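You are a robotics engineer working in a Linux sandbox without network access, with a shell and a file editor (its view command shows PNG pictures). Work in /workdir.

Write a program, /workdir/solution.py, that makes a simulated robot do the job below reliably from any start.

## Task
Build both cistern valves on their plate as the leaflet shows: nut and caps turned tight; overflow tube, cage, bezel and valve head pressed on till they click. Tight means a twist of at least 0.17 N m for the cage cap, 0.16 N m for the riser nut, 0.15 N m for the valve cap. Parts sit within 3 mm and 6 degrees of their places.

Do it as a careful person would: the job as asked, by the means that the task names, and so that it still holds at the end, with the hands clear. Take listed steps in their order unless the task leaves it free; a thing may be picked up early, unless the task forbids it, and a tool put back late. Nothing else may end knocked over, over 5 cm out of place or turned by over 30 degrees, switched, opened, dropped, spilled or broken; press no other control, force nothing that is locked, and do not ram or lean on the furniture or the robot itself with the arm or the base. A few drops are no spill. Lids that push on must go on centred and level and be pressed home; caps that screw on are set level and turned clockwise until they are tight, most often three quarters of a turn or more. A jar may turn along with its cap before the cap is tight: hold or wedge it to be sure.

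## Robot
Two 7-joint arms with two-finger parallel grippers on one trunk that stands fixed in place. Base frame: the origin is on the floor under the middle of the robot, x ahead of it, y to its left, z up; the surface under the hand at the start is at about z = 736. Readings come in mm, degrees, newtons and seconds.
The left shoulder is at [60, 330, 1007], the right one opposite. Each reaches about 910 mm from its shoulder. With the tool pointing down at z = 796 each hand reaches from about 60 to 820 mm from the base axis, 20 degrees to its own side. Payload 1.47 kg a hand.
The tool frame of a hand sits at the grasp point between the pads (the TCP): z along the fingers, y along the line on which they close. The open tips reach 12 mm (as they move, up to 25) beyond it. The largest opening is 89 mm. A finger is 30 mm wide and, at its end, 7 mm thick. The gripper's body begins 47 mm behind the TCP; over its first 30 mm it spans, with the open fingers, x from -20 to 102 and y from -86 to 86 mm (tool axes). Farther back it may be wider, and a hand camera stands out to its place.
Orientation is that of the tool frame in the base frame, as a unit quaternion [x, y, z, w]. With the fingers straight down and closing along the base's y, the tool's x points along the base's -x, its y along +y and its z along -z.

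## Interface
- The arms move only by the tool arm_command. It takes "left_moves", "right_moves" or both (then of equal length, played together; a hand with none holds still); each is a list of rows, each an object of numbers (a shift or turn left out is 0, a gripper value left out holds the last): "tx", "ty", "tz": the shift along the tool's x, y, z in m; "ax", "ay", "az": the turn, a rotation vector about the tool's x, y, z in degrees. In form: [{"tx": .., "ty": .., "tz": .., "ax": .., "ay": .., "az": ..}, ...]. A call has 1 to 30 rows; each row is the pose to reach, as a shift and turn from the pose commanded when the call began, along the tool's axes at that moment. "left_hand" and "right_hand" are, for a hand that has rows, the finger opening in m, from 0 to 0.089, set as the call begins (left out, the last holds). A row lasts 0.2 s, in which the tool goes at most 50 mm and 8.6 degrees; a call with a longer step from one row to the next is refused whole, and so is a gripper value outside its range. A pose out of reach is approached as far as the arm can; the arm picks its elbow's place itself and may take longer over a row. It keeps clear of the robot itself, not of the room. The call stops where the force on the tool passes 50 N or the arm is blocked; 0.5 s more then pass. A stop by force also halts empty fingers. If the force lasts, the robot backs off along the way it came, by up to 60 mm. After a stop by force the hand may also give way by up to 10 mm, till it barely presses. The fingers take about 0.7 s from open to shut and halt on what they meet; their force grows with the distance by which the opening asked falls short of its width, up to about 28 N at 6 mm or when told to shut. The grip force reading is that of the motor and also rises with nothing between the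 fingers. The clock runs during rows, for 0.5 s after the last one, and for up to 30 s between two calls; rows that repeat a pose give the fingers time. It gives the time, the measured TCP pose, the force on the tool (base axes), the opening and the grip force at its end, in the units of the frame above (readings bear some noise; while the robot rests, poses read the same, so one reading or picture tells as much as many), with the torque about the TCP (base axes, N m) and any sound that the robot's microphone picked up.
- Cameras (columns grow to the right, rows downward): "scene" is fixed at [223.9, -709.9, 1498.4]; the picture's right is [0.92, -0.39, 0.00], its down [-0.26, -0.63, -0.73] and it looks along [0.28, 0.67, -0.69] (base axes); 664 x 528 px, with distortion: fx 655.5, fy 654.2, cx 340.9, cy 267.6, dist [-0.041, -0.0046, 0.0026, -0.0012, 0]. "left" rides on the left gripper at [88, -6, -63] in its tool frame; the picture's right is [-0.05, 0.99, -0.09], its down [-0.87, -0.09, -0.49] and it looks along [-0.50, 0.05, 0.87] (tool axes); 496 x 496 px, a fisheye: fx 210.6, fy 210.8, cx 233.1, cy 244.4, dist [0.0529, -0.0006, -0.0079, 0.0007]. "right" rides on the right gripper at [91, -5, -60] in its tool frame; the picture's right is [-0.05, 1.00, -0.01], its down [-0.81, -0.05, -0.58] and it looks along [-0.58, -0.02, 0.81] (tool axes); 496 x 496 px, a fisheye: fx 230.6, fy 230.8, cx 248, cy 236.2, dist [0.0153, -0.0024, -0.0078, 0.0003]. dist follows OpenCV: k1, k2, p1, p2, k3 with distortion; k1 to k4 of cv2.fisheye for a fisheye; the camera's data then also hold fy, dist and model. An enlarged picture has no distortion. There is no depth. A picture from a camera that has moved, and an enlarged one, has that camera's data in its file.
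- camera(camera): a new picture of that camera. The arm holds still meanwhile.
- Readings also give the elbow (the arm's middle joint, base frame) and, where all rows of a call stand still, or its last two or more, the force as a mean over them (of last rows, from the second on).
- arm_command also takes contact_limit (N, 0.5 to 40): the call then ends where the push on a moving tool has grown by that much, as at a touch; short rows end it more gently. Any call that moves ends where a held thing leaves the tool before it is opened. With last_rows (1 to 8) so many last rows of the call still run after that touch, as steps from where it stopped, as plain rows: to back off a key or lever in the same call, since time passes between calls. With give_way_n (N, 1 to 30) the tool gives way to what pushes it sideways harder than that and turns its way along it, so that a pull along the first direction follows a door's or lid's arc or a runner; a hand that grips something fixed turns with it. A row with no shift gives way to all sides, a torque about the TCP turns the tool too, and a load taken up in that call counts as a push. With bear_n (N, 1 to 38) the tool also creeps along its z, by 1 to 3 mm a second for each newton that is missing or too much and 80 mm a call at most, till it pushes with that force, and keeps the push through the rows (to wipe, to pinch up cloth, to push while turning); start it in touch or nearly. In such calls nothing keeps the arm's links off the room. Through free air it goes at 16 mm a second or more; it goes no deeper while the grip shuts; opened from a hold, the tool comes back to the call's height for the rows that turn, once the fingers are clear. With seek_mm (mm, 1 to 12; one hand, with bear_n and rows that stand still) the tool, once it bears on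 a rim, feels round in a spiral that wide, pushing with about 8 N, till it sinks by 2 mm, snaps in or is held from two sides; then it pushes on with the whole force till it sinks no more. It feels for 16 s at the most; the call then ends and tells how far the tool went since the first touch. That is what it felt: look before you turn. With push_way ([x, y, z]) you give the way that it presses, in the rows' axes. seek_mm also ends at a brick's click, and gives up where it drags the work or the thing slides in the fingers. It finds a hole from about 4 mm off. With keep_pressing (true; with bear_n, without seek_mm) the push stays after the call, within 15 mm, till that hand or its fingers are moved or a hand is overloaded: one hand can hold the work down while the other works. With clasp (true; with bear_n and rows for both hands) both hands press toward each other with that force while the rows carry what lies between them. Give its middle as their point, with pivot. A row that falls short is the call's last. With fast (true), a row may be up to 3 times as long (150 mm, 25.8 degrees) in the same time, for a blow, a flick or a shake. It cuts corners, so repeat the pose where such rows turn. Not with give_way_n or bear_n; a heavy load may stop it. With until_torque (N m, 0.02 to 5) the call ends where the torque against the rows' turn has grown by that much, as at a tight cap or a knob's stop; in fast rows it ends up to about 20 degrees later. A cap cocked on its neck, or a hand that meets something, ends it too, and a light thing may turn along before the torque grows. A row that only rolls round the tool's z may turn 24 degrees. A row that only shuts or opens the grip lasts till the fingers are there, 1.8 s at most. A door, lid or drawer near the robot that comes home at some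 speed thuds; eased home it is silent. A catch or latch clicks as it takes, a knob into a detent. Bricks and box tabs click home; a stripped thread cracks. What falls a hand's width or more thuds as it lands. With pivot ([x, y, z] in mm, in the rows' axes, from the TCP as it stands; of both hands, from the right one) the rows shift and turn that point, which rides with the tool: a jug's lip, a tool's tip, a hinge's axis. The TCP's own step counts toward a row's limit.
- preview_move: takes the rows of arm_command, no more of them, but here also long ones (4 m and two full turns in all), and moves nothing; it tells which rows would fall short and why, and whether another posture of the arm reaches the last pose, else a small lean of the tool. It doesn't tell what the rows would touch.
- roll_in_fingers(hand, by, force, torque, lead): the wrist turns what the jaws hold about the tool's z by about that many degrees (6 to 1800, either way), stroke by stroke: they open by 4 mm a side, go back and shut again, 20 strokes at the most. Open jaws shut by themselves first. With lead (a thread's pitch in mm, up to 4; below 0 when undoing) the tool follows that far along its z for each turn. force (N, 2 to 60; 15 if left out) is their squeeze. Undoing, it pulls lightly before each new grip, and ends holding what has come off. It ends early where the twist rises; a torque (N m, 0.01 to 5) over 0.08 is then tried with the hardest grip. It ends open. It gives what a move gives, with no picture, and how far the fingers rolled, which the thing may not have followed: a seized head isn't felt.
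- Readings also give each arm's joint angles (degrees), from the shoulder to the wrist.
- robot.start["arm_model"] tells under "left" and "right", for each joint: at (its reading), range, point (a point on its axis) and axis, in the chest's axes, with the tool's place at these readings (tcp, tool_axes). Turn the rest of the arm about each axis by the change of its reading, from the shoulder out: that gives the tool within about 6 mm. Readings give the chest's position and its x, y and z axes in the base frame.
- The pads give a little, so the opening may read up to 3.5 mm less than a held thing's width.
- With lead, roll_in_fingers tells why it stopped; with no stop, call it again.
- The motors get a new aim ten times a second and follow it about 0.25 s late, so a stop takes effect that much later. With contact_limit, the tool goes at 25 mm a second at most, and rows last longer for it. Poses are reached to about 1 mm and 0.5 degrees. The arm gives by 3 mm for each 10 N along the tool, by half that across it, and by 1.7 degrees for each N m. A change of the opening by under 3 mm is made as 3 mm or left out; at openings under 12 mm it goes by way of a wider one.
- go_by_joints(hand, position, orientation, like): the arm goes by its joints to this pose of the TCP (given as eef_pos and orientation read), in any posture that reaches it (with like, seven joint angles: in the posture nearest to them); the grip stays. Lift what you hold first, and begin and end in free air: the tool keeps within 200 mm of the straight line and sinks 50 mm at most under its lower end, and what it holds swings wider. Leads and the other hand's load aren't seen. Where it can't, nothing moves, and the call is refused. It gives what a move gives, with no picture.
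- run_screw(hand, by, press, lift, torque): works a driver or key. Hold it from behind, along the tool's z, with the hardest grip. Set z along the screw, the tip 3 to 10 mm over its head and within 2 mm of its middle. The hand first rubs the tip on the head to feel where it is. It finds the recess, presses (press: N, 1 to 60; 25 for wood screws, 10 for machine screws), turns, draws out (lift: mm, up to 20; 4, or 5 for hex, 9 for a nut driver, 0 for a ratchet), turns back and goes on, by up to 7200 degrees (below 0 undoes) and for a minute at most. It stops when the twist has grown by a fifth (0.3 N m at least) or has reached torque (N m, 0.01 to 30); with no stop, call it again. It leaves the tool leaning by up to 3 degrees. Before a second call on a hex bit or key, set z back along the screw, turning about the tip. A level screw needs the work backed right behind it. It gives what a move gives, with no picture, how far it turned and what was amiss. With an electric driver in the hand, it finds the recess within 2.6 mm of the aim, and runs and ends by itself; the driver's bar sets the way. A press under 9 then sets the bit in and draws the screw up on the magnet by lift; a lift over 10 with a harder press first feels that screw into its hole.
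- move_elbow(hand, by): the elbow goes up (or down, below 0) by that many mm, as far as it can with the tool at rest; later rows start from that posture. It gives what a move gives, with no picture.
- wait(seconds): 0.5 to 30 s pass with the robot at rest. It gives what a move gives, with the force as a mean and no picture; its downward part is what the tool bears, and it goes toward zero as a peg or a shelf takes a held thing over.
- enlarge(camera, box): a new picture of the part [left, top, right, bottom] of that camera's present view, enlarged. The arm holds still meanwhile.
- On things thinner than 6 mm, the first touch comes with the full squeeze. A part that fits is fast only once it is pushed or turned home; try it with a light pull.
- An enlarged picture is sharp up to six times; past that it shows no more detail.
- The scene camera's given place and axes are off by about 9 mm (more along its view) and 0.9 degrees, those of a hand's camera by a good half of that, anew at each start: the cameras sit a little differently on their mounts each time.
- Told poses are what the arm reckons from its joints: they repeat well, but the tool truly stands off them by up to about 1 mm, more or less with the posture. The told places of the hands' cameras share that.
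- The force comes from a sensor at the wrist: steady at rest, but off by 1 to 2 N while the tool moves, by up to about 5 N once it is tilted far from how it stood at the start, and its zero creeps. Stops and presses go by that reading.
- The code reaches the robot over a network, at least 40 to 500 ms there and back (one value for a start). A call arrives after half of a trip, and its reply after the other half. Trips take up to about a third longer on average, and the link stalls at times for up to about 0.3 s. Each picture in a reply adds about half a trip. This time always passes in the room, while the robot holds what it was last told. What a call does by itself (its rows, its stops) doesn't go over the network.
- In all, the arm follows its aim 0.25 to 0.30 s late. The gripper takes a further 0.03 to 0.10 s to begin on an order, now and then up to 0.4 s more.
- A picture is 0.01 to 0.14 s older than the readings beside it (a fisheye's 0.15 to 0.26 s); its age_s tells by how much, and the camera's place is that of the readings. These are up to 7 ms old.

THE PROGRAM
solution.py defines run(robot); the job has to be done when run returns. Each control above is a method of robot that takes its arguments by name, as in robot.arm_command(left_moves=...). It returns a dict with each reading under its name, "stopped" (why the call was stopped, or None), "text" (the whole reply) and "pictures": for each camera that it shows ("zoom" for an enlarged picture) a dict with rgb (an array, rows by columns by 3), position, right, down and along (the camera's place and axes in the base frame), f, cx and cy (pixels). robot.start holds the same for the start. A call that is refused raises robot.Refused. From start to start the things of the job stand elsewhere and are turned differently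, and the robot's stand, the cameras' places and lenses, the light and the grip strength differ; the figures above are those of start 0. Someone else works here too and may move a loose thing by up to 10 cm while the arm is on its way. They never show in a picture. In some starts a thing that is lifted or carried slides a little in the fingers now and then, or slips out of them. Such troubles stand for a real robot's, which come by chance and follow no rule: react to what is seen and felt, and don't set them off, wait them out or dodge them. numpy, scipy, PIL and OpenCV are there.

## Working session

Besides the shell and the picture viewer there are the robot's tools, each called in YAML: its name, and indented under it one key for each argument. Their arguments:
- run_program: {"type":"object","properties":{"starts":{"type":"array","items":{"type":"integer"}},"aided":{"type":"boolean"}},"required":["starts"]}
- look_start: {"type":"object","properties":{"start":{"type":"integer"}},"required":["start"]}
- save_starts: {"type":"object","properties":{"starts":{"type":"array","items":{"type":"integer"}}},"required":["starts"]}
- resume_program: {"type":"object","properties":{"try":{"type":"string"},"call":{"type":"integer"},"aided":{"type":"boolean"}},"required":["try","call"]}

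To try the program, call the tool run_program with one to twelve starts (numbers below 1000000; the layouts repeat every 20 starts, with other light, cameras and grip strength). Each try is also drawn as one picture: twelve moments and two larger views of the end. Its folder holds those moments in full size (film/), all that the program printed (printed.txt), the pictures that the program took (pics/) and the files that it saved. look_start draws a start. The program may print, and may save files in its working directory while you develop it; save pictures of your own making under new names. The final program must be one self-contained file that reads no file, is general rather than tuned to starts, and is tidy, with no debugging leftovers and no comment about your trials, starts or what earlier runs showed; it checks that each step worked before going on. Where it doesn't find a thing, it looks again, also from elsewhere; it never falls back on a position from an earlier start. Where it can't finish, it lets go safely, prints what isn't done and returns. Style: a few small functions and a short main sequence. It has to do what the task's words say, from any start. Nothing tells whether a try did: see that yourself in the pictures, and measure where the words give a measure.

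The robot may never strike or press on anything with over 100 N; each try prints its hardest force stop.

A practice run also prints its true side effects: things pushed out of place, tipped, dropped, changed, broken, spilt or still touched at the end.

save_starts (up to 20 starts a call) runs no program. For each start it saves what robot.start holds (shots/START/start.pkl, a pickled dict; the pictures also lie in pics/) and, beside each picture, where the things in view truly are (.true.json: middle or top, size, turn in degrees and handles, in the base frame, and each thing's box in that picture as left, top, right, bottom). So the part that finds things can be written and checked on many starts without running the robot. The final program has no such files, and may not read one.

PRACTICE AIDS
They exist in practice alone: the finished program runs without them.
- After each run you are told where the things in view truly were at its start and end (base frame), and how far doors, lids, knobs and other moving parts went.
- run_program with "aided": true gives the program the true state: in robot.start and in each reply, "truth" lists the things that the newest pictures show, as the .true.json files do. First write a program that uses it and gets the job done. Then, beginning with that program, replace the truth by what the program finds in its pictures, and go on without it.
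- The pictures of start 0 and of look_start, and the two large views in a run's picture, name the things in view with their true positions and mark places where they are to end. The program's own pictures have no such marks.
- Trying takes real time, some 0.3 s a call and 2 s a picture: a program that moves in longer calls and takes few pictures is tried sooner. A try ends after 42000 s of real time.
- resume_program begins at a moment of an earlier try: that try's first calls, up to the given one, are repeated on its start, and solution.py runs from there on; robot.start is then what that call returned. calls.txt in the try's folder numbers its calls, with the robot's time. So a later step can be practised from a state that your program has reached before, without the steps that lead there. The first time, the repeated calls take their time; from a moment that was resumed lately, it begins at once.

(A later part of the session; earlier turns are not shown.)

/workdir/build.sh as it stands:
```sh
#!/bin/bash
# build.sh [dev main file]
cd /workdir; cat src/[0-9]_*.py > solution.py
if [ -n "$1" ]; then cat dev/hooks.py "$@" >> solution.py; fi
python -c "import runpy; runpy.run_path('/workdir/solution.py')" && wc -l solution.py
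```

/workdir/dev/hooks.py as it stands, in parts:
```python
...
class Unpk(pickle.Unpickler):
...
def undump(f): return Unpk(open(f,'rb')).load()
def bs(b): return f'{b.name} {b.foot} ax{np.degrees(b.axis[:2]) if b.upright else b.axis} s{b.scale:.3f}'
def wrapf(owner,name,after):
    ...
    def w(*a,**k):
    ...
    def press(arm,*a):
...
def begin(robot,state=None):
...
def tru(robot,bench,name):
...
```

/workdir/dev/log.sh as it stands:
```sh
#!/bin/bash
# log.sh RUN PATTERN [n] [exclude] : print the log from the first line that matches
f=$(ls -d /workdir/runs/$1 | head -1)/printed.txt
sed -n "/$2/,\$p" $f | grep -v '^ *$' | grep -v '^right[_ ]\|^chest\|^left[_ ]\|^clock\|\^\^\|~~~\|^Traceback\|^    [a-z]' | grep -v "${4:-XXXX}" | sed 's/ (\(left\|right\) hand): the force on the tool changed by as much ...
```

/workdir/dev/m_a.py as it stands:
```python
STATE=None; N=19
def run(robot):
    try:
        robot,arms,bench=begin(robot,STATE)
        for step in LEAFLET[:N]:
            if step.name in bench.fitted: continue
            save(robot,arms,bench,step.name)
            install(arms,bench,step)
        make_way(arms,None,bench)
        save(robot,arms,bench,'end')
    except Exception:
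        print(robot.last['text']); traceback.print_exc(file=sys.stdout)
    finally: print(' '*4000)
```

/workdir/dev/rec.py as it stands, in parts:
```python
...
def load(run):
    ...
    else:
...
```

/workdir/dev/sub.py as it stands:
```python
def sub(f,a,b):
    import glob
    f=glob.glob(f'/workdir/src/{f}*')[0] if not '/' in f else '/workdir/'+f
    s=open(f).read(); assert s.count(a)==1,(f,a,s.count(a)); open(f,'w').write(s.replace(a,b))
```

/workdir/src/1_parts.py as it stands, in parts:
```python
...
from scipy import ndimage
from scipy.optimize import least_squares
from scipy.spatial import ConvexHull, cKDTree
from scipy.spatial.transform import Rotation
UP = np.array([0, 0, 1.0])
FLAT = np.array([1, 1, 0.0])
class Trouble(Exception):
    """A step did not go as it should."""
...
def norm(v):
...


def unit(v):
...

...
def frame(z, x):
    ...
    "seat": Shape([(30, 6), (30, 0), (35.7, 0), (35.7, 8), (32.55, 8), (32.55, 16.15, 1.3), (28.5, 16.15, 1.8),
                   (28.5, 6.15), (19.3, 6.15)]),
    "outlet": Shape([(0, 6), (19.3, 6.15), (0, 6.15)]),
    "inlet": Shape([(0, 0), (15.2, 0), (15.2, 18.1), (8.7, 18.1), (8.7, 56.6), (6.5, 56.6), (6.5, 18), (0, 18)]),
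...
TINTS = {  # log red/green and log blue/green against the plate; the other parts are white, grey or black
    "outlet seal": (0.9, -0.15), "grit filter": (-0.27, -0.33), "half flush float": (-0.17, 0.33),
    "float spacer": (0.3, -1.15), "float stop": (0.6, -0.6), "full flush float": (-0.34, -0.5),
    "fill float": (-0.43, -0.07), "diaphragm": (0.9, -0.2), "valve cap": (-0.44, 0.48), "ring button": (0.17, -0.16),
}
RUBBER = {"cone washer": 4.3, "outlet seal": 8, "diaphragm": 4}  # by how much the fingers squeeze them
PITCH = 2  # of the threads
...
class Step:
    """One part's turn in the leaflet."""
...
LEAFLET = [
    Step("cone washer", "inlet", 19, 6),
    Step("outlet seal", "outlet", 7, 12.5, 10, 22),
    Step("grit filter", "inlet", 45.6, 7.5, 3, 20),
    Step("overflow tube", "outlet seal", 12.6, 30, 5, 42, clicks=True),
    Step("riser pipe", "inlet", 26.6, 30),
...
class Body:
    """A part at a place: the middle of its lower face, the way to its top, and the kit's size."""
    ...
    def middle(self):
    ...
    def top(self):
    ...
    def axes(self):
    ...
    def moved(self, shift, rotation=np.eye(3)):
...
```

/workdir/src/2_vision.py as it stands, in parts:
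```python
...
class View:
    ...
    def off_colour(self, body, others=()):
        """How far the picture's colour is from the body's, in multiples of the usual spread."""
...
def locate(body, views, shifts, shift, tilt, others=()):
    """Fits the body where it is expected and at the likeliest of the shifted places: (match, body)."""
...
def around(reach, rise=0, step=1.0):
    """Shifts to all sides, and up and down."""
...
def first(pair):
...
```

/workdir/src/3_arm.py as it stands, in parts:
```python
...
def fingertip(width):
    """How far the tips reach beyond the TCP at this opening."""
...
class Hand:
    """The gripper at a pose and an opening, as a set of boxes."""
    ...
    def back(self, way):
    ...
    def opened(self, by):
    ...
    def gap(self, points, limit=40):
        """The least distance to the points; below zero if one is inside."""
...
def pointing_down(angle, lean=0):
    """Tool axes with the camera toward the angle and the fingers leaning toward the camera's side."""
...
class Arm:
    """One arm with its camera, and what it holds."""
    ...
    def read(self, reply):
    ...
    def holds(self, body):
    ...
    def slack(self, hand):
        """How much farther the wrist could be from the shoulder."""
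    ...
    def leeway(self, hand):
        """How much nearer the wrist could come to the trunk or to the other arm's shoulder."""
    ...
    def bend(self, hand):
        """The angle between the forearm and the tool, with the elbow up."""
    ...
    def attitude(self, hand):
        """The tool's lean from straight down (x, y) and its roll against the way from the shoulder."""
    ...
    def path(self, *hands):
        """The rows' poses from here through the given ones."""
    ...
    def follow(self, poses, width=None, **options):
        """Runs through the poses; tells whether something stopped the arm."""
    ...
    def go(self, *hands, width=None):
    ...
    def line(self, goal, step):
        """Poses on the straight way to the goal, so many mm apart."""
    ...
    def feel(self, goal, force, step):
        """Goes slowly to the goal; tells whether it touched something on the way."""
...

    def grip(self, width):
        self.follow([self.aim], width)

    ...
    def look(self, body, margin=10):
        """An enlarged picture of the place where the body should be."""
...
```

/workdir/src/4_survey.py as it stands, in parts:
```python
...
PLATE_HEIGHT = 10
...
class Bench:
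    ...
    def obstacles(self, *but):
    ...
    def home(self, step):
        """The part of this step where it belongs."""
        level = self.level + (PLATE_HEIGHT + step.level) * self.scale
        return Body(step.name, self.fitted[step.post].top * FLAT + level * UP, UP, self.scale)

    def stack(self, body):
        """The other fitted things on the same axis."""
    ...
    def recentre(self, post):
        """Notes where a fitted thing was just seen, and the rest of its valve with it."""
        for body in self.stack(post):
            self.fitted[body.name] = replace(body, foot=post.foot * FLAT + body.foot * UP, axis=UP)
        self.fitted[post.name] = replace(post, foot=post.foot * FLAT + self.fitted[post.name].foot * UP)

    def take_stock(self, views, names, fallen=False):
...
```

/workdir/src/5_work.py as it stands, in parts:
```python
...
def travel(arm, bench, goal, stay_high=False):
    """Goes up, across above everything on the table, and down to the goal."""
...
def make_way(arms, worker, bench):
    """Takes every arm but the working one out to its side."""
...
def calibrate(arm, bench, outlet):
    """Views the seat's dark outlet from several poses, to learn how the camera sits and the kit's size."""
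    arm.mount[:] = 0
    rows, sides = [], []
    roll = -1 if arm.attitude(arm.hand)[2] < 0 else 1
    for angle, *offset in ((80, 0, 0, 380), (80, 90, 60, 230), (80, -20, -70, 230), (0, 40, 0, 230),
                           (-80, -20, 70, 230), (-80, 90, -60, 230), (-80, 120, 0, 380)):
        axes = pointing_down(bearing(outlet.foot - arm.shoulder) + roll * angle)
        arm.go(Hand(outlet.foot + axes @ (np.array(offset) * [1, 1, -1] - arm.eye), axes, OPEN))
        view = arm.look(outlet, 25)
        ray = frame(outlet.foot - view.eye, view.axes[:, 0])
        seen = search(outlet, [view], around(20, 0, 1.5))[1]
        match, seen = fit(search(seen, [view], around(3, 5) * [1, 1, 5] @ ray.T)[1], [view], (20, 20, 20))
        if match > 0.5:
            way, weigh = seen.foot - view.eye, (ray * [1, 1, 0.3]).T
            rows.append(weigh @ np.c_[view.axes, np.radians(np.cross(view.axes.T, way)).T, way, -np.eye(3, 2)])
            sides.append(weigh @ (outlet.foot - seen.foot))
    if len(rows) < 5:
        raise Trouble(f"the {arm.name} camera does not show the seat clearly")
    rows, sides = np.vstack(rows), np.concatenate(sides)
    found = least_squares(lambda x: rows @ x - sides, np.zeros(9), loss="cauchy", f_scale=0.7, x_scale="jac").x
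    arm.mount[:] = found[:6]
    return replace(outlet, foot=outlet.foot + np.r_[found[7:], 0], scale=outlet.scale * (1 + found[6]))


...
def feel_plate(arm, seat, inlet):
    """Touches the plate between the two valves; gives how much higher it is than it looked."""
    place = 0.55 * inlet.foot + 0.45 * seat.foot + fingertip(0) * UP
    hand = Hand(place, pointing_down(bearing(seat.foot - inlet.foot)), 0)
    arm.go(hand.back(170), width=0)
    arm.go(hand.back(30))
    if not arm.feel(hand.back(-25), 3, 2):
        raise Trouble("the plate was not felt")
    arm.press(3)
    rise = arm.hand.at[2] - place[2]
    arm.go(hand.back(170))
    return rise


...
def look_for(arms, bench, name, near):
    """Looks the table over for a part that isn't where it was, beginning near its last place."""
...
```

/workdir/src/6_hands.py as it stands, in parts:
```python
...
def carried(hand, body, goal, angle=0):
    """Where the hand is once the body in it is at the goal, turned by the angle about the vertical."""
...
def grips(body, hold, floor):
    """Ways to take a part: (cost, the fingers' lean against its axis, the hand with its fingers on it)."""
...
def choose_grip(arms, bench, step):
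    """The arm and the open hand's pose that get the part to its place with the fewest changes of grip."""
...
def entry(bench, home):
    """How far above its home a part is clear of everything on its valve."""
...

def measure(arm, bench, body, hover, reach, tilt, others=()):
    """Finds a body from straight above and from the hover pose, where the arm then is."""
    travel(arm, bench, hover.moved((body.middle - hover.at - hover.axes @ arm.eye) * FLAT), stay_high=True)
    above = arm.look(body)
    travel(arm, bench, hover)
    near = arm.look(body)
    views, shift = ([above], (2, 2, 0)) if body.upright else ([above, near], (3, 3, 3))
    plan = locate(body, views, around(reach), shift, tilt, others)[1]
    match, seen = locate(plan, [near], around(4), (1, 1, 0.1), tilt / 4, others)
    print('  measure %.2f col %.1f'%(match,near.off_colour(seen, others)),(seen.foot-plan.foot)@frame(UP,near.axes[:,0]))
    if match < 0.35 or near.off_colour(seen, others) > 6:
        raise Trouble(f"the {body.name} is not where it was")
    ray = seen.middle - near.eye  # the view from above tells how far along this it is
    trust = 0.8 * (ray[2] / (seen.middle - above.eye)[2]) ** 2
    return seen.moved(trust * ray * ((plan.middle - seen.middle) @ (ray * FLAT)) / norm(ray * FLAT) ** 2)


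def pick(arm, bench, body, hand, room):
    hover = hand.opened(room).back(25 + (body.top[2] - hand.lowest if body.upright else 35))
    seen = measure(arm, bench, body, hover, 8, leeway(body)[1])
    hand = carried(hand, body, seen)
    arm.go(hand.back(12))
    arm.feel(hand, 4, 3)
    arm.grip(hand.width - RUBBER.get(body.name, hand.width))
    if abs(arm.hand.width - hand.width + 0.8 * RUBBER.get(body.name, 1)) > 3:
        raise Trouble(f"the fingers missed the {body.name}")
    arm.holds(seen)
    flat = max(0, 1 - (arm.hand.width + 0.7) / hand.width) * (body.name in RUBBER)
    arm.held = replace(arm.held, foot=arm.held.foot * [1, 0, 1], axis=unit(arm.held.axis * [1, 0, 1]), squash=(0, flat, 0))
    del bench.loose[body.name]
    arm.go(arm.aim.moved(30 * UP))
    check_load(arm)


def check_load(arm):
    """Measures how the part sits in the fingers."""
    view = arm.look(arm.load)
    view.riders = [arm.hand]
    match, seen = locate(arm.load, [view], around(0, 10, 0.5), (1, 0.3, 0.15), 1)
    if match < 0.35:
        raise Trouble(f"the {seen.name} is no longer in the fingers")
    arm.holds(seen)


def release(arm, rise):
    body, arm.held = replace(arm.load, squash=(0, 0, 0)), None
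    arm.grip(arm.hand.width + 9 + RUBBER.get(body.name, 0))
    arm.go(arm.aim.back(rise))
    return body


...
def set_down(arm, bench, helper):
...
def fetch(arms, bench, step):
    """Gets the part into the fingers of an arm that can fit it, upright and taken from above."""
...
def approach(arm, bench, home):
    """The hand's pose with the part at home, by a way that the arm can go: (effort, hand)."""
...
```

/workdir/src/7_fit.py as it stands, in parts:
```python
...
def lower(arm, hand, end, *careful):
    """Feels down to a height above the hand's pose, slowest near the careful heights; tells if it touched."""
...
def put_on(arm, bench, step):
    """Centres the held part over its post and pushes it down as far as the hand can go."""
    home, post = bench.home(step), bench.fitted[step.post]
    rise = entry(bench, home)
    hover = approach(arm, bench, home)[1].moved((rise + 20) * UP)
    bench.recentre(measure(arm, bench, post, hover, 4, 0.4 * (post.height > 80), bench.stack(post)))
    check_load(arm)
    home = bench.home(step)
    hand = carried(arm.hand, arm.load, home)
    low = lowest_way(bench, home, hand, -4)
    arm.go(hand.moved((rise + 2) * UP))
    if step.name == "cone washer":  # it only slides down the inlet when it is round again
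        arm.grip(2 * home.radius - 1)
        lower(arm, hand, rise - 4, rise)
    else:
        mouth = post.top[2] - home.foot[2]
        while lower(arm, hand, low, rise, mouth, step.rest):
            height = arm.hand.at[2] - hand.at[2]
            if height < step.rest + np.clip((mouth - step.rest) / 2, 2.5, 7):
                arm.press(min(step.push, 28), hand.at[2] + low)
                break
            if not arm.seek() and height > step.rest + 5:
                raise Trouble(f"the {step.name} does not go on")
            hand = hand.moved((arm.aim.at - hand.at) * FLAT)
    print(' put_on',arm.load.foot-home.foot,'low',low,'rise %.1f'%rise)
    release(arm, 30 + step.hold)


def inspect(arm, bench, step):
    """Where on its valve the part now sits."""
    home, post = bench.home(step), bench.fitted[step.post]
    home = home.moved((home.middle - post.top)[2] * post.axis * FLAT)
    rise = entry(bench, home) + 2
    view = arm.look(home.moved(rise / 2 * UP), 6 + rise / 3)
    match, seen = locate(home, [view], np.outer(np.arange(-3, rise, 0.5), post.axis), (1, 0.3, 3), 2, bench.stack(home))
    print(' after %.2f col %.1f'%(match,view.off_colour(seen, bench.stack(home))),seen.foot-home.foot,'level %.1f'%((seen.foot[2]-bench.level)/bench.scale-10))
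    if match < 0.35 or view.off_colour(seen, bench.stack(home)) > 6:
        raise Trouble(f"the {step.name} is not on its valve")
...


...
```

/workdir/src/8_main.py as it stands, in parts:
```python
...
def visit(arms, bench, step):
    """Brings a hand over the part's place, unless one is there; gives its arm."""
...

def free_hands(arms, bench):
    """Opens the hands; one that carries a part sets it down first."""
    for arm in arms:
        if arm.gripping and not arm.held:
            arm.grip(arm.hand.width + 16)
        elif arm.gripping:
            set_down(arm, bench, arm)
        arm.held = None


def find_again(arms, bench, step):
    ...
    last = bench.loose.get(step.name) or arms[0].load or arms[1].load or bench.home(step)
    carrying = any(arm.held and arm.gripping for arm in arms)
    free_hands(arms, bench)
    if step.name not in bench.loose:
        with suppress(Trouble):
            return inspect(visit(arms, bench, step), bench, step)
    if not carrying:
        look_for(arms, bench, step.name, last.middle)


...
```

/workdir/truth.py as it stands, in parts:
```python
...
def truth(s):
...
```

```bash
cd /workdir && for d in runs/01[47]_start* runs/042_start[356]; do echo $d; grep -a -B3 "^rise" $d/printed.txt | cut -c1-170; grep -a -m1 "^stock" $d/printed.txt | cut -c1-40; grep -a "^cal" $d/printed.txt | tail -1; done; grep -n -A14 "def press" runs/017_start1/solution.py | head -30
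```

```text
runs/014_start1
cal left [  4.57   5.24 -10.11  -0.5    0.     0.05] outlet [513.02  18.13 750.  ] ax[0. 0.] s0.990
  fit [25] 0.57 inlet [ 504.83 -106.47  750.  ] ax[-0. -0.] s0.990
  #29 50s arm_ l {'contact_limit': 3} 22 [509.4, -50.3, 765.9] F [0.1, 0.5, 0.0] M [-0.05, 0.03, 0.0] w 0.0 22.6 stopped in row 22 (left hand): the force on the tool chan
rise -8.358639794236865
stock 19 level 731.7 scale 0.996 full fl
cal right [-0.65  2.46  7.88  0.28 -0.05 -0.57] outlet [511.79  19.63 741.64] ax[0. 0.] s0.996
runs/014_start10
cal right [  5.33  -3.68 -12.17   0.27  -0.16   0.14] outlet [468.38 -62.59 750.  ] ax[0. 0.] s0.973
  fit [26] 0.59 inlet [ 458.24 -184.77  750.  ] ax[ 0. -0.] s0.973
  #29 65s arm_ r {'contact_limit': 3} 22 [463.5, -129.6, 768.9] F [0.1, -0.1, 0.6] M [0.0, 0.01, 0.0] w 0.0 23.2 stopped in row 20 (right hand): the force on the tool cha
rise -5.358639772015863
stock 19 level 734.9 scale 0.973 fill fl
cal left [ 2.47 -4.03 -0.06 -0.14 -0.43 -0.25] outlet [468.96 -63.02 744.64] ax[0. 0.] s0.973
runs/014_start19
cal left [ 4.55 -7.49 19.88  0.2   0.4  -0.36] outlet [480.68 133.42 750.  ] ax[0. 0.] s0.955
  fit [25] 0.65 inlet [490.19  13.72 750.  ] ax[-0. -0.] s0.955
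  #29 57s arm_ l {'contact_limit': 3} 22 [486.1, 67.3, 783.0] F [0.3, -0.5, 0.3] M [0.04, 0.03, 0.01] w 0.0 22.8 stopped in row 13 (left hand): the force on the tool chan
rise 8.741360171626866
stock 19 level 749.2 scale 0.954 diaphra
cal right [-0.05 -4.29 -9.03 -0.3  -0.18 -0.15] outlet [479.63 134.14 758.74] ax[0. 0.] s0.954
runs/014_start2
cal left [-7.03  2.05 13.98 -0.5  -0.31 -0.03] outlet [486.44 221.04 750.  ] ax[0. 0.] s1.074
  fit [25] 0.66 inlet [500.07  86.81 750.  ] ax[-0.  0.] s1.074
  #29 48s arm_ l {'contact_limit': 3} 22 [494.1, 146.7, 776.8] F [0.0, 0.4, 0.5] M [-0.06, 0.02, 0.0] w 0.0 22.9 stopped in row 16 (left hand): the force on the tool chan
rise 2.5413601103937253
stock 19 level 741.8 scale 1.074 fill fl
cal right [-1.56 -2.84  0.52 -0.22 -0.02 -0.1 ] outlet [486.16 221.41 752.54] ax[0. 0.] s1.074
runs/017_start1
  #29 52s arm_ l {'contact_limit': 3} 22 [509.3, -50.3, 765.9] F [0.1, 0.2, 0.3] M [-0.05, 0.02, 0.0] w 0.0 22.5 stopped in row 22 (left hand): the force on the tool chan
touch 765.9
  press #32 [3] 765.9:3(1) 765.9:7(3) 766.0:0(0) drift [-1.  -0.1]
rise -8.25863984000921
stock 19 level 731.8 scale 0.995 centre 
cal right [-0.38  2.75  7.04  0.22 -0.14 -0.51] outlet [511.8   19.45 741.74] ax[0. 0.] s0.995
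runs/017_start19
  #29 59s arm_ l {'contact_limit': 3} 22 [486.2, 68.3, 783.1] F [-0.1, -0.6, 0.4] M [0.1, 0.0, -0.01] w 0.0 23.4 stopped in row 13 (left hand): the force on the tool chan
touch 783.1
  press #31 [3] 783.0:4(1) 783.1:1(0) drift [ 0.2 -0.1]
rise 8.841360164412436
stock 19 level 749.3 scale 0.955 diaphra
cal right [-0.6  -3.41 -9.91 -0.23 -0.11 -0.11] outlet [479.45 134.26 758.84] ax[0. 0.] s0.955
runs/017_start2
  #29 49s arm_ l {'contact_limit': 3} 22 [492.0, 140.0, 776.9] F [0.1, -0.1, 0.5] M [0.0, 0.01, 0.0] w 0.0 23.0 stopped in row 16 (left hand): the force on the tool chang
touch 776.9
  press #31 [3] 776.9:5(2) 776.9:0(0) drift [0. 0.]
rise 2.6413601889365736
stock 19 level 741.9 scale 1.074 valve c
cal right [-1.81 -1.41  0.22  0.01  0.05 -0.15] outlet [486.21 221.29 752.64] ax[0. 0.] s1.074
runs/042_start3
  fit [27] 0.53 inlet [468.1    0.44 750.  ] ax[-0. -0.] s0.971
  #31 64s arm_ l {'contact_limit': 3} 22 [467.2, 58.6, 767.0] F [-0.2, -0.1, 0.3] M [-0.01, -0.04, 0.0] w 0.0 22.7 stopped in row 21 (left hand): the force on the tool ch
  press #33 [3] 767.0:4(2) 767.0:0(0) drift [0. 0.]
rise -7.2586398328237465
stock 18 level 732.2 scale 1.051 half fl
cal right [ 0.46 -2.55 -3.56 -0.21  0.16 -0.24] outlet [464.24 131.36 742.74] ax[0. 0.] s1.051
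runs/042_start5
  fit [29] 0.58 inlet [ 510.16 -138.69  750.  ] ax[ 0. -0.] s1.067
  #32 53s arm_ r {'contact_limit': 3} 22 [512.1, -78.2, 779.8] F [0.3, -0.1, 0.3] M [0.0, 0.07, 0.0] w 0.0 22.3 stopped in row 15 (right hand): the force on the tool chan
  press #34 [3] 779.8:4(2) 779.8:0(0) drift [0.1 0. ]
rise 5.541360190708701
stock 19 level 744.8 scale 1.071 fill fl
cal left [-1.85 -1.49 -1.86 -0.1   0.03  0.06] outlet [513.53  -3.76 755.54] ax[0. 0.] s1.071
runs/042_start6
  fit [27] 0.73 inlet [548.95   6.38 750.  ] ax[-0.  0.] s1.064
  #31 56s arm_ l {'contact_limit': 3} 22 [550.2, 66.3, 780.2] F [-0.2, 0.4, 0.5] M [-0.05, 0.0, 0.01] w 0.0 22.1 stopped in row 14 (left hand): the force on the tool chan
  press #33 [3] 780.2:4(2) 780.2:0(0) drift [ 0.1 -0.1]
rise 5.941359925322672
stock 19 level 745.3 scale 1.066 fill fl
cal right [-0.83  5.68 -4.73  0.3   0.09 -0.01] outlet [551.21 139.75 755.94] ax[0. 0.] s1.066
583:    def press(self, force, floor=0):
584-        """Pushes straight down until it takes that force, clicks or the TCP is at the floor; then eases off.
585-
586-        Tells whether it clicked. The arm bends sideways under the push, which each step makes up for.
587-        """
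588-        start, rest, clicked = self.aim, self.force, False
589-        for _ in range(30):
590-            push = self.force - rest
591-            if clicked or push[2] > force or self.hand.at[2] < floor + 0.5:
592-                break
593-            sideways = (0.2 * push + 0.4 * (start.at - self.hand.at)) * FLAT
594-            self.follow([self.aim.moved(sideways - min(2, self.hand.at[2] - floor) * UP)])
595-            clicked = "click" in self.reply["text"]
596-        self.follow(self.line(start.moved((self.hand.at - start.at) * UP), 5))
597-        return clicked
--
1117:    def press(arm,*a):
1118-        z=[]; f=arm.follow
1119-        def fo(*a,**k):
1120-            r=f(*a,**k); z.append('%.1f:%.0f(%.0f)%s'%(arm.hand.at[2],arm.force[2],norm(arm.force[:2]),'!' if 'click' in arm.reply['text'] else '')); return r
1121-        arm.follow=fo; p=arm.hand.at
1122-        try: return _p(arm,*a)
1123-        finally: del arm.follow; print('  press #%d'%arm.robot.n,np.array(a),' '.join(z),'drift',(arm.hand.at-p)[:2])
1124-    Arm.press=press
1125-    wrapf(G,'calibrate',lambda r,arm,*a:print('cal',arm.name,arm.mount,bs(r)))
1126-    wrapf(G,'least_squares',lambda r,*a,**k:print('  resid',r.fun.reshape(-1,3).T))
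1127-    wrapf(G,'feel_plate',lambda r,*a:print('rise',r))
1128-    wrapf(G,'choose_grip',lambda r,arms,*a:print(' grip',r[0].name,r[1].at,r[0].attitude(r[1]),'w %.1f'%r[1].width,r[2]))
1129-    wrapf(G,'check_load',lambda r,arm,*a:print('  held',arm.held.foot,np.degrees(arm.held.axis[:2]),'q',arm.reply[arm.name+'_joint angles']))
1130-def save(robot,arms,bench,tag):
```

```bash
cd /workdir && dev/log.sh 042_start6 "== cone" 32 "fit \|^stock"; dev/log.sh 042_start5 "== cone" 24 "fit \|^stock";  grep -a "fit \[" runs/042_start4/printed.txt | sed -n 9,16p | cut -c1-100; python dev/rec.py 042_start4 66 88 220 8
```

```text
== cone washer at call 116, 143s
 grip right [516.88 -160.26 771.92] [-0. 0. -10.38] w 30.7 14
 measure 0.80 col 0.2 [-0.27 -0.61 0.02]
 #124 181s arm_ r {'cl': 4} 5 [516.6, -160.3, 772.4] F [-0.2, -0.2, 0.1] M [0.03, -0.04, 0.0] w 44.5 0.0 
 #125 182s arm_ r {'right_hand': 0.0264} 1 [516.7, -160.3, 772.8] F [-0.1, 0.3, 0.6] M [-0.03, -0.06, 0.0] w 27.7 2.7 
 held [0.05 -0.13 28.73] [-0.12 -0.01]
 measure 0.84 col 5.8 [-0.13 0.29 -0. ]
 held [-0.39 -0.01 28.64] [0.1 0. ]
 #136 195s arm_ r {'right_hand': 0.0297} 1 [549.7, 6.3, 846.7] F [-0.2, 0.0, 0.3] M [0.01, -0.02, 0.0] w 30.4 0.0 
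 #137 197s arm_ r {'cl': 3} 7 [549.9, 6.4, 840.8] F [-0.3, -0.2, 0.0] M [0.04, -0.04, 0.0] w 30.4 0.1 
 put_on [0.31 0.32 35.97] low -4.0 rise 40.1
 after 0.62 col 0.2 [-0.09 0.11 33.15] level 50.1
 TRUE cone washer [550.0, 7.0, 813.0] yaw -2.0 tilt 23 levels [42.28 64.81]
 #143 206s arm_ r {'cl': 3} 22 [550.0, 5.0, 843.0] F [-0.2, -0.2, 0.9] M [-0.03, -0.08, 0.01] w 22.4 0.3 stop 12
 press #148 [8. 805.19] 842.9:3(2) 842.6:6(3) 842.5:8(3) 842.5:10(2) 842.6:1(2) drift [-0.1 0.1]
 #150 214s arm_ r {'right_hand': 0.0407} 1 [549.2, 6.2, 881.4] F [-0.4, 0.1, 0.1] M [-0.01, -0.06, 0.0] w 39.9 0.1 
 after 0.63 col 0.2 [-0.11 0.17 32.78] level 49.8
 TRUE cone washer [550.0, 7.0, 812.0] yaw -2.0 tilt 19 levels [42.28 62.93]
The cone washer sits too high.
 grip left [549.31 5.79 835.26] [0. -0. -6.47] w 30.7 14
 measure 0.38 col 0.8 [-0.12 -0.11 0. ]
 #161 237s arm_ l {'cl': 4} 4 [549.2, 6.6, 835.3] F [0.1, 0.1, 0.0] M [0.0, 0.0, 0.0] w 44.1 0.0 
 #162 238s arm_ l {'left_hand': 0.0264} 1 [548.9, 6.3, 835.4] F [-0.5, -1.2, 0.3] M [0.09, 0.06, -0.02] w 30.0 8.6 
 #163 240s arm_ l {} 3 [549.6, 6.7, 865.1] F [0.4, -0.2, 0.1] M [0.04, 0.04, 0.0] w 25.8 0.0 stop 3 (left hand): the held thing left the tool; the commanded p 
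At the cone washer: the left arm did not get where it should.
 after 0.43 col 6.3 [-0.07 -0.1 -0.49] level 18.5
At the cone washer: no way to take the cone washer.
At the cone washer: no way to take the cone washer.
At the cone washer: no way to take the cone washer.
At the cone washer: no way to take the cone washer.
At the cone washer: no way to take the cone washer.
At the cone washer: no way to take the cone washer.
== cone washer at call 116, 118s
 grip right [335.07 -112.42 771.46] [-0. 0. -28.34] w 30.8 14
 measure 0.75 col 0.5 [-0.19 0.79 -0.01]
 #126 158s arm_ r {'cl': 4} 5 [336.8, -112.6, 771.1] F [0.2, -0.2, 0.3] M [0.03, 0.04, 0.02] w 44.9 0.0 
 #127 159s arm_ r {'right_hand': 0.0265} 1 [337.0, -112.5, 771.3] F [0.5, -0.2, 0.8] M [0.02, 0.07, 0.02] w 27.7 2.0 
 held [-0.06 0.32 26.64] [-0.11 -0.17]
 measure 0.83 col 10.1 [-0.29 0.11 -0.01]
At the cone washer: the inlet is not where it was.
 #136 167s arm_ r {'right_hand': 0.0408} 2 [508.1, -137.8, 890.1] F [0.2, 0.0, 0.5] M [0.03, 0.05, 0.01] w 40.6 0.0 
 after 0.29 col 13.9 [0.22 -0.29 -1.27] level 17.8
 grip right [371.47 -107.76 771.46] [0. 0. -5.51] w 30.8 14
 measure 0.44 col 0.3 [-0.35 0.42 -0. ]
 #162 198s arm_ r {'cl': 4} 5 [372.2, -108.2, 771.3] F [0.5, -0.3, 0.3] M [0.05, 0.09, 0.02] w 44.5 0.0 
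 #163 199s arm_ r {'right_hand': 0.0265} 1 [372.2, -108.1, 771.3] F [0.4, -0.1, 0.1] M [0.01, 0.08, 0.02] w 27.7 3.5 
 held [-0.2 0.41 28.54] [0.43 -0.05]
 measure 0.84 col 9.8 [-0.2 0.13 -0. ]
At the cone washer: the inlet is not where it was.
 #172 207s arm_ r {'right_hand': 0.0408} 2 [507.9, -138.8, 890.5] F [0.5, -0.3, 0.0] M [0.05, 0.09, 0.02] w 40.6 0.0 
 after 0.27 col 14.9 [0.08 -0.1 -0.98] level 18.1
 grip right [376.67 37.6 780.03] [-7.92 25.02 45.84] w 30.8 14
 measure 0.06 col 2.1 [2.86 -2.86 -0. ]
At the cone washer: the cone washer is not where it was.
At the cone washer: no way to take the cone washer.
At the cone washer: no way to take the cone washer.
  fit [71] 0.82 outlet [491.63  93.53 752.87] ax[0. 0.] s0.982
  fit [73] 0.83 outlet [491.89  93.85 753.76] ax[-0.  0.] s0.982
  fit [75] 0.83 outlet [491.5   93.69 753.38] ax[-0.  0.] s0.982
  fit [77] 0.82 outlet [485.51  98.81 753.46] ax[0. 0.] s0.982
  fit [79] 0.82 outlet [488.89 105.74 753.63] ax[-0. -0.] s0.982
  fit [81] 0.83 outlet [488.98 105.7  753.52] ax[-0. -0.] s0.982
  fit [83] 0.83 outlet [489.6  105.55 754.89] ax[ 0. -0.] s0.982
  fit [84] 0.54 inlet [488.54 -24.93 757.34] ax[ 0. -0.] s0.939
```

View /tmp/r.png

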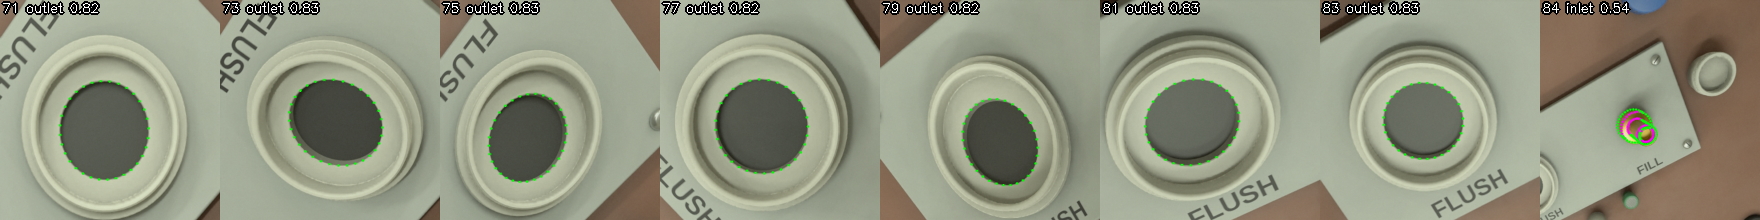

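```bash
cd /workdir && cat > dev/m_x.py <<'EOF'
def run(robot):
    try:
        robot,arms,bench=begin(robot,'/workdir/runs/042_start6/state116.pkl')
        step=LEAFLET[0]; robot.quiet=True
        arm,hand,room=choose_grip(arms,bench,step); make_way(arms,arm,bench)
        p=0.55*bench.fitted['inlet'].foot+.45*bench.fitted['seat'].foot
        for w in (0,6,20,40,60,80):
            h=Hand(p+fingertip(w)*UP,pointing_down(90),w)
            travel(arm,bench,h.back(12)) if w==0 else arm.go(h.back(12),width=w)
            arm.feel(h.back(-8),3,1); print('TIP',arm.hand.width,arm.hand.at[2]-p[2]-fingertip(arm.hand.width))
        for sq in (1.5,2.2,3,4.3):
            RUBBER[step.name]=sq; print('SQ',sq)
            try:
                if step.name in bench.loose: arm=fetch(arms,bench,step)
                else:
                    arm.go(hand); arm.grip(2*home.radius-sq); arm.follow(arm.line(hand.moved((rise+20)*UP),4)); arm.held=held; print('lift',arm.hand.width,arm.reply['right_grip_force'])
                home, post = bench.home(step), bench.fitted[step.post]; rise = entry(bench, home); held=arm.held
                hover = approach(arm, bench, home)[1].moved((rise + 20) * UP)
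                TINTS['inlet']=(.3,-.9)
                bench.recentre(measure(arm, bench, post, hover, 4, 0, bench.stack(post))); check_load(arm); home = bench.home(step); tru(robot,bench,step.name)
                hand = carried(arm.hand, arm.load, home); arm.go(hand.moved((rise + 2) * UP))
                print('w',arm.hand.width,arm.reply['right_grip_force'])
                for z in (rise-2,rise-6,rise-10,rise-20,0):
                    lower(arm,hand,z,rise); arm.look(home); print(' z %.0f'%(z-rise),arm.force,arm.hand.width,end=''); tru(robot,bench,step.name)
                release(arm,5)
            except Trouble as t: print(t); break
    except Exception:
        print(robot.last['text']); traceback.print_exc(file=sys.stdout)
    finally: print(' '*4000)
EOF
./build.sh dev/m_x.py
```

```text
1563 solution.py
```

resume_program:
  try: "042_start6"
  call: 116
  aided: true

```text
start 6: the program ran to its end; ended at 239 s after 54 calls; force stops 0; side effects: none; picture: runs/043_start6/film.png
truly, at the start (base frame, mm): outlet seal middle [649.0, 81.0, 752.0], turned 80.0 degrees; half flush float middle [339.0, 466.0, 756.0], turned -56.0 degrees; float spacer middle [433.0, -242.0, 752.0], turned 44.0 degrees; full flush float middle [468.0, 250.0, 752.0], turned -99.0 degrees; ring button middle [498.0, 327.0, 755.0], turned 92.0 degrees; centre button middle [375.0, 168.0, 757.0], turned 9.0 degrees; cone washer middle [517.0, -160.0, 747.0], turned -20.0 degrees; grit filter middle [355.0, -12.0, 754.0], turned -117.0 degrees; riser pipe middle [458.0, 80.0, 791.0], turned 164.0 degrees; float stop middle [646.0, -15.0, 750.0], turned -160.0 degrees; fill float middle [502.0, -306.0, 765.0], turned -179.0 degrees; diaphragm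 middle [566.0, 468.0, 751.0], turned 113.0 degrees; overflow tube middle [357.0, 254.0, 761.0], turned -160.0 degrees; valve cage middle [842.0, 349.0, 779.0], turned -24.0 degrees; cage cap middle [356.0, 360.0, 756.0], turned -159.0 degrees; button bezel middle [675.0, 174.0, 758.0], turned 44.0 degrees
truly, at the end (base frame, mm): outlet seal middle [649.0, 81.0, 752.0], turned 80.0 degrees; half flush float middle [339.0, 466.0, 756.0], turned -56.0 degrees; float spacer middle [433.0, -242.0, 752.0], turned 44.0 degrees; full flush float middle [468.0, 250.0, 752.0], turned -99.0 degrees; ring button middle [498.0, 327.0, 755.0], turned 92.0 degrees; centre button middle [375.0, 168.0, 757.0], turned 9.0 degrees; cone washer middle [549.0, 6.0, 778.0], turned 11.0 degrees; grit filter middle [355.0, -12.0, 754.0], turned -117.0 degrees; riser pipe middle [458.0, 80.0, 791.0], turned 164.0 degrees; float stop middle [646.0, -15.0, 750.0], turned -160.0 degrees; fill float middle [502.0, -306.0, 765.0], turned -179.0 degrees; diaphragm middle [566.0, 468.0, 751.0], turned 113.0 degrees; overflow tube middle [357.0, 254.0, 761.0], turned -160.0 degrees; valve cage middle [842.0, 349.0, 779.0], turned -24.0 degrees; cage cap middle [356.0, 360.0, 756.0], turned -159.0 degrees; button bezel middle [675.0, 174.0, 758.0], turned 44.0 degrees
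```

```bash
cd /workdir && dev/log.sh 043_start6 . 70 "fit \|'contact_limit': 4"
```

```text
 grip right [516.88 -160.26 771.92] [-0. 0. -10.38] w 30.7 14
 #119 158s arm_ r {'cl': 3} 21 [550.3, 65.7, 779.9] F [-0.2, 0.0, 0.8] M [0.01, -0.06, 0.01] w 0.0 22.9 stop 18
TIP 0.0 -0.2999999271118199
 #121 163s arm_ r {'cl': 3} 20 [549.8, 66.9, 780.5] F [-0.3, -0.2, 0.6] M [0.01, -0.06, 0.0] w 6.1 0.1 stop 14
TIP 6.1 -0.11857195152478539
 #123 169s arm_ r {'cl': 3} 20 [550.4, 66.0, 780.8] F [-0.4, 0.0, 0.7] M [-0.02, -0.06, 0.01] w 20.1 0.1 stop 16
TIP 20.1 -0.13133642144267554
 #125 174s arm_ r {'cl': 3} 21 [549.8, 65.4, 779.8] F [-0.3, 0.0, 0.8] M [-0.02, 0.0, 0.01] w 39.9 0.4 stop 16
TIP 39.9 -0.04031645274865525
 #127 179s arm_ r {'cl': 3} 20 [550.6, 66.3, 776.6] F [-0.1, -0.1, 0.7] M [0.0, -0.05, 0.01] w 60.0 0.0 stop 15
TIP 60.0 -0.17442017066496618
 #129 184s arm_ r {'cl': 3} 21 [550.1, 65.8, 771.0] F [-0.2, -0.2, 0.6] M [0.03, -0.09, 0.01] w 80.2 0.0 stop 16
TIP 80.2 -0.30423034166757645
SQ 1.5
 grip right [516.88 -160.26 771.92] [-0. 0. -10.38] w 30.7 14
 measure 0.81 col 0.4 [0.13 -0.15 0.01]
 held [-0.02 -0.04 28.17] [-0.08 -0.01]
 measure 0.83 col 0.9 [-0.03 0.32 -0.01]
 held [-0.13 -0.07 28.16] [-0.03 0.03]
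 TRUE cone washer [549.0, 6.0, 839.0] yaw 10.0 tilt 0 levels [74.19 81.7 ]
w 29.6 0.7
 z -2 [0. 0.3 0.2] 29.6 TRUE cone washer [549.0, 6.0, 817.0] yaw 10.0 tilt 0 levels [53.55 61.99]
 z -6 [-0.3 -0.1 0.2] 30.4 TRUE cone washer [549.0, 6.0, 813.0] yaw 10.0 tilt 0 levels [49.79 57.3 ]
 z -10 [-0.7 0.2 0.2] 30.8 TRUE cone washer [550.0, 6.0, 809.0] yaw 10.0 tilt 0 levels [46.04 53.55]
 z -20 [-0.3 0.5 0.2] 30.4 TRUE cone washer [549.0, 6.0, 799.0] yaw 10.0 tilt 5 levels [34.78 46.04]
 #157 220s arm_ r {'cl': 3} 8 [549.5, 6.0, 816.7] F [-0.3, -0.1, 0.1] M [0.02, -0.04, 0.01] w 29.3 0.0 stop 4 (right hand): the held thing left the tool; the commanded 
 z -40 [-0.3 -0.1 0.1] 29.3 TRUE cone washer [549.0, 6.0, 778.0] yaw 11.0 tilt 0 levels [16.95 24.45]
SQ 2.2
lift 28.1 0.1
 measure 0.77 col 1.4 [0.2 0.31 -0. ]
the cone washer is no longer in the fingers
```

```bash
cd /workdir && cat > /tmp/t.py <<'EOF'
import sys; sys.argv=sys.argv[:1]
exec(open('/workdir/dev/rec.py').read())
class FR:
    def __init__(s,n): s.start=pickle.load(open(f'/workdir/shots/{n}/start.pkl','rb'))
n,ds,bench=undump('/workdir/runs/042_start4/state116.pkl'); r=FR(4); arms=[Arm(r,'left'),Arm(r,'right')]
b=bench.loose['cone washer']; print(bs(b))
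for c,l,h in list(grips(b,6,bench.level+2))[:3]:
    a=arms[1]; print(c,l,a.slack(h),a.leeway(h),a.bend(h))
for s in (0,3,4,5,6):
    n,ds,bench=undump(f'/workdir/runs/042_start{s}/state116.pkl'); T=truth(s)
    R,view=load(f'042_start{s}')
    for r in R:
        if r[0]=='view' and r[1]<117:
            for t in r[4] or []: T[t['name']]=t
    print(s,[(st.name,(bench.loose[st.name].middle.round() if st.name in bench.loose else None),T.get(st.name,{}).get('centre')) for st in LEAFLET if st.name not in bench.loose or st.name not in T or norm(bench.loose[st.name].middle-T[st.name]['centre'])>6])
EOF
python /tmp/t.py
```

```text
cone washer [613.11 273.15 747.72] ax[ 0. -0.] s0.939
0.7730675316695397 0 -97.5122368438922 196.02269454824227 78.1313256310674
14.773067550643873 0 -102.25856920544288 202.9864708198777 78.1241389116403
14.773067512695206 0 -92.79843498166076 189.05983952494182 78.13855462932494
0 [('riser nut', array([ 387., -166.,  751.]), None), ('valve head', array([347., 294., 754.]), None), ('valve cap', array([262., 431., 749.]), None)]
3 [('cone washer', array([382., 238., 736.]), [382.0, 246.0, 734.0]), ('outlet seal', array([361.,  61., 742.]), [360.0, 67.0, 739.0]), ('grit filter', array([305., 225., 743.]), [304.0, 233.0, 741.0]), ('overflow tube', array([541., 127., 749.]), [542.0, 134.0, 748.0]), ('riser pipe', array([386., 441., 780.]), [585.0, 3.0, 778.0]), ('half flush float', array([245., 508., 745.]), [246.0, 516.0, 743.0]), ('riser nut', array([ 333., -237.,  744.]), None), ('float spacer', array([260., 382., 741.]), [262.0, 392.0, 739.0]), ('float stop', None, [386.0, 447.0, 737.0]), ('full flush float', array([371., 303., 741.]), [373.0, 310.0, 739.0]), ('valve head', array([262., 177., 747.]), None), ('valve cap', array([ 598., -256.,  741.]),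 None), ('ring button', array([444., 324., 744.]), [443.0, 330.0, 742.0])]
4 [('cone washer', array([613., 273., 751.]), [312.0, -98.0, 749.0]), ('overflow tube', array([ 238., -315.,  764.]), [367.0, 139.0, 762.0]), ('riser nut', array([597., 377., 759.]), None), ('valve head', array([ 499., -105.,  761.]), None), ('valve cap', array([592., -83., 756.]), None), ('ring button', array([ 436., -381.,  759.]), [598.0, 378.0, 757.0]), ('centre button', array([316., -96., 760.]), [410.0, 54.0, 759.0])]
5 [('riser nut', array([337., 125., 757.]), None), ('valve head', array([ 484., -336.,  760.]), None), ('valve cap', array([ 369., -391.,  754.]), None)]
6 [('riser nut', array([ 716., -191.,  757.]), None), ('valve head', array([420.,   3., 760.]), None), ('valve cap', array([ 601., -244.,  754.]), None)]
```

```bash
cd /workdir && grep -a -A3 -m1 resid runs/042_start3/printed.txt; cat > /tmp/e.py <<'EOF'
import sys; sys.path.insert(0,'/workdir/dev')
from sub import sub
sub('1_','from scipy.optimize import least_squares\n','')
sub('5_','''    rows, sides = np.vstack(rows), np.concatenate(sides)
    found = least_squares(lambda x: rows @ x - sides, np.zeros(9), loss="cauchy", f_scale=0.7, x_scale="jac").x
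''','''    found = np.linalg.lstsq(np.vstack(rows), np.concatenate(sides), rcond=None)[0]
    print('  resid',abs(np.vstack(rows)@found-np.concatenate(sides)).max())
''')
sub('dev/hooks.py',"    wrapf(G,'least_squares',lambda r,*a,**k:print('  resid',r.fun.reshape(-1,3).T))\n","")
sub('1_','(28.5, 6.15), (19.3, 6.15)]','(28.5, 6.15), (19.18, 6.15)]')
sub('1_','(0, 6), (19.3, 6.15)','(0, 6), (19.18, 6.15)')
sub('1_','"cone washer": 4.3','"cone washer": 1.8')
sub('1_','Step("cone washer", "inlet", 19, 6)','Step("cone washer", "inlet", 19, 6.5, 0, 16)')
sub('3_','''    def grip(self, width):''','''    def touch(self, hand, reach):
        """Feels down for a surface at about the hand's pose; gives how much higher it is."""
        self.go(hand.moved((reach + 3) * UP))
        if not self.feel(hand.moved(-reach * UP), 3, 1.5):
            raise Trouble(f"the {self.name} hand felt no surface")
        self.press(2, hand.at[2] - reach)
        return self.hand.at[2] - hand.at[2]

    def grip(self, width):''')
sub('5_','''    arm.go(hand.back(30))
    if not arm.feel(hand.back(-25), 3, 2):
        raise Trouble("the plate was not felt")
    arm.press(3)
    rise = arm.hand.at[2] - place[2]
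''','''    rise = arm.touch(hand, 26)
''')
s=open('/workdir/src/6_hands.py').read()
a=s.index('def measure('); b=s.index('def release(')
s=s[:a]+'''def measure(arm, bench, body, hover, reach, tilt, others=()):
    """Finds a body from the hover pose, where the arm then is."""
    if others or not body.upright:
        travel(arm, bench, hover.moved((body.middle - hover.at - hover.axes @ arm.eye) * FLAT), stay_high=True)
        above = arm.look(body)
    travel(arm, bench, hover)
    near = arm.look(body)
    match, seen = locate(body, [near], around(reach), (2, 2, 2), tilt, others)
    print('  measure',body.name,arm.name,'%.2f col %.1f'%(match,near.off_colour(seen, others)),(seen.foot-body.foot)@frame(UP,near.axes[:,0]),
          (seen.foot-locate(seen,[above],around(3),(2,2,0),tilt,others)[1].foot)@frame(UP,near.axes[:,0]) if others or not body.upright else '')
    if match < 0.35 or body.name in bench.loose and near.off_colour(seen) > 5:
        raise Trouble(f"the {body.name} is not where it was")
    return seen


def pick(arm, bench, body, hand, room):
    hover = hand.opened(room).back(25 + (body.top[2] - hand.lowest if body.upright else 35))
    seen = measure(arm, bench, body, hover, 9, leeway(body)[1])
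    low = carried(hand, body, seen).opened(room)
    low = low.moved((seen.foot[2] - low.lowest) * UP)
    if body.upright and body.top[2] < bench.level + 50 and low.gap(bench.obstacles(body.name)) > 3:
        rise = arm.touch(low, 6)  # the table tells how high the camera truly sits over the fingertips
        print('  TOUCH',body.name,arm.name,'%.2f'%rise,'table %.2f'%(seen.foot[2]+rise-bench.level),'mount %.2f'%(arm.mount[:3]@arm.sight[2]-rise),'lean %.0f'%norm(arm.attitude(low)[:2]))
        arm.mount[:3] -= 0.6 * rise * arm.sight[2]
        seen = seen.moved(rise * UP)
        hand = carried(hand, body, seen)
        arm.go(hand)
    else:
        hand = carried(hand, body, seen)
        arm.go(hand.back(12))
        arm.feel(hand, 4, 3)
    arm.grip(hand.width - RUBBER.get(body.name, hand.width))
    if abs(arm.hand.width - hand.width + 0.8 * RUBBER.get(body.name, 1)) > 3.3:
        raise Trouble(f"the fingers missed the {body.name}")
    arm.holds(seen)
    flat = max(0, 1 - (arm.hand.width + 0.7) / hand.width) * (body.name in RUBBER)
    arm.held = replace(arm.held, foot=arm.held.foot * [1, 0, 1], axis=unit(arm.held.axis * [1, 0, 1]), squash=(0, flat, 0))
    del bench.loose[body.name]
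    arm.go(arm.aim.moved(30 * UP))
    check_load(arm)


def check_load(arm):
    """Measures how the part sits in the fingers."""
    view = arm.look(arm.load)
    view.riders = [arm.hand]
    match, seen = locate(arm.load, [view], around(0, 10, 0.5), (1, 0.7, 0.7), 1)
    print('  LOAD',seen.name,arm.name,'%.2f'%match,(seen.foot-arm.load.foot)@frame(UP,view.axes[:,0]))
    if match < 0.35:
        raise Trouble(f"the {seen.name} is no longer in the fingers")
    arm.holds(seen)


'''+s[b:]
open('/workdir/src/6_hands.py','w').write(s)
sub('4_','''        level = self.level + (PLATE_HEIGHT + step.level) * self.scale
        return Body(step.name, self.fitted[step.post].top * FLAT + level * UP, UP, self.scale)
''','''        post = self.fitted[step.post]
        level = min(body.foot[2] for body in (post, *self.stack(post))) + step.level * self.scale
        return Body(step.name, post.top * FLAT + level * UP, UP, self.scale)
''')
sub('4_','''        for body in self.stack(post):
            self.fitted[body.name] = replace(body, foot=post.foot * FLAT + body.foot * UP, axis=UP)
        self.fitted[post.name] = replace(post, foot=post.foot * FLAT + self.fitted[post.name].foot * UP)
''','''        level = self.fitted[post.name].foot[2]
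        for body in self.stack(post):
            self.fitted[body.name] = replace(body, foot=post.foot + (body.foot[2] - level) * UP, axis=UP)
        self.fitted[post.name] = post
''')
sub('7_','''    if step.name == "cone washer":  # it only slides down the inlet when it is round again
        arm.grip(2 * home.radius - 1)
        lower(arm, hand, rise - 4, rise)
''','''    if step.name == "cone washer":  # held so lightly that it stays round, it passes on no force
        lower(arm, hand, rise - 12, rise)
''')
sub('7_',"'level %.1f'%((seen.foot[2]-bench.level)/bench.scale-10))","arm.name,step.name)")
sub('7_',"print(' put_on',","print(' put_on',step.name,")
sub('7_',"(1, 0.3, 3), 2, bench.stack(home))","(1, 1, 3), 2, bench.stack(home))")
sub('8_','''def free_hands(arms, bench):
    """Opens the hands; one that carries a part sets it down first."""
    for arm in arms:
        if arm.gripping and not arm.held:
            arm.grip(arm.hand.width + 16)
        elif arm.gripping:
            set_down(arm, bench, arm)
        arm.held = None
''','''def free_hands(arms, bench):
    """Opens the hands; one that carries a part sets it down first."""
    for arm in arms:
        if arm.gripping and not arm.held:
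            arm.grip(arm.hand.width + 16)
        elif arm.held and (sees_load(arm) or arm.gripping):
            set_down(arm, bench, arm)
        arm.held = None
''')
sub('8_','''    carrying = any(arm.held and arm.gripping for arm in arms)
    free_hands(arms, bench)
    if step.name not in bench.loose:
        with suppress(Trouble):
            return inspect(visit(arms, bench, step), bench, step)
    if not carrying:
        look_for(arms, bench, step.name, last.middle)
''','''    taken = step.name not in bench.loose
    free_hands(arms, bench)
    with suppress(Trouble):
        if taken and (step.name in bench.loose or inspect(visit(arms, bench, step), bench, step)):
            return
    look_for(arms, bench, step.name, last.middle)
''')
sub('6_','''def check_load(arm):
    """Measures how the part sits in the fingers."""''','''def sees_load(arm):
    """Measures how the part sits in the fingers; tells whether it is there."""''')
sub('6_','''    if match < 0.35:
        raise Trouble(f"the {seen.name} is no longer in the fingers")
    arm.holds(seen)
''','''    if match > 0.35:
        arm.holds(seen)
    return match > 0.35


def check_load(arm):
    if not sees_load(arm):
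        raise Trouble(f"the {arm.held.name} has slipped")
''')
sub('dev/hooks.py',"    wrapf(G,'check_load',lambda r,arm,*a:print('  held',arm.held.foot,np.degrees(arm.held.axis[:2]),'q',arm.reply[arm.name+'_joint angles']))","    wrapf(G,'sees_load',lambda r,arm,*a:print('  held',arm.held.foot,np.degrees(arm.held.axis[:2]),[((arm.load.middle-x['centre']).round(1).tolist(),x.get('tilt')) for x in arm.robot.last.get('truth') or [] if x['name']==arm.held.name],'q',arm.reply[arm.name+'_joint angles']))")
EOF
python /tmp/e.py && ./build.sh dev/m_a.py
```

```text
  resid [[ 2.1   1.73  0.14  3.05  3.76  4.86  7.06]
 [ 1.2   0.83 -0.24  1.25  0.27 -1.58 -0.56]
 [-8.26 -5.45 -5.48 -5.05 -5.2  -5.67 -9.12]]
cal left [ 2.16 -0.07  5.23  0.02  0.54 -0.82] outlet [466.15 130.89 750.  ] ax[0. 0.] s0.971
1563 solution.py
```

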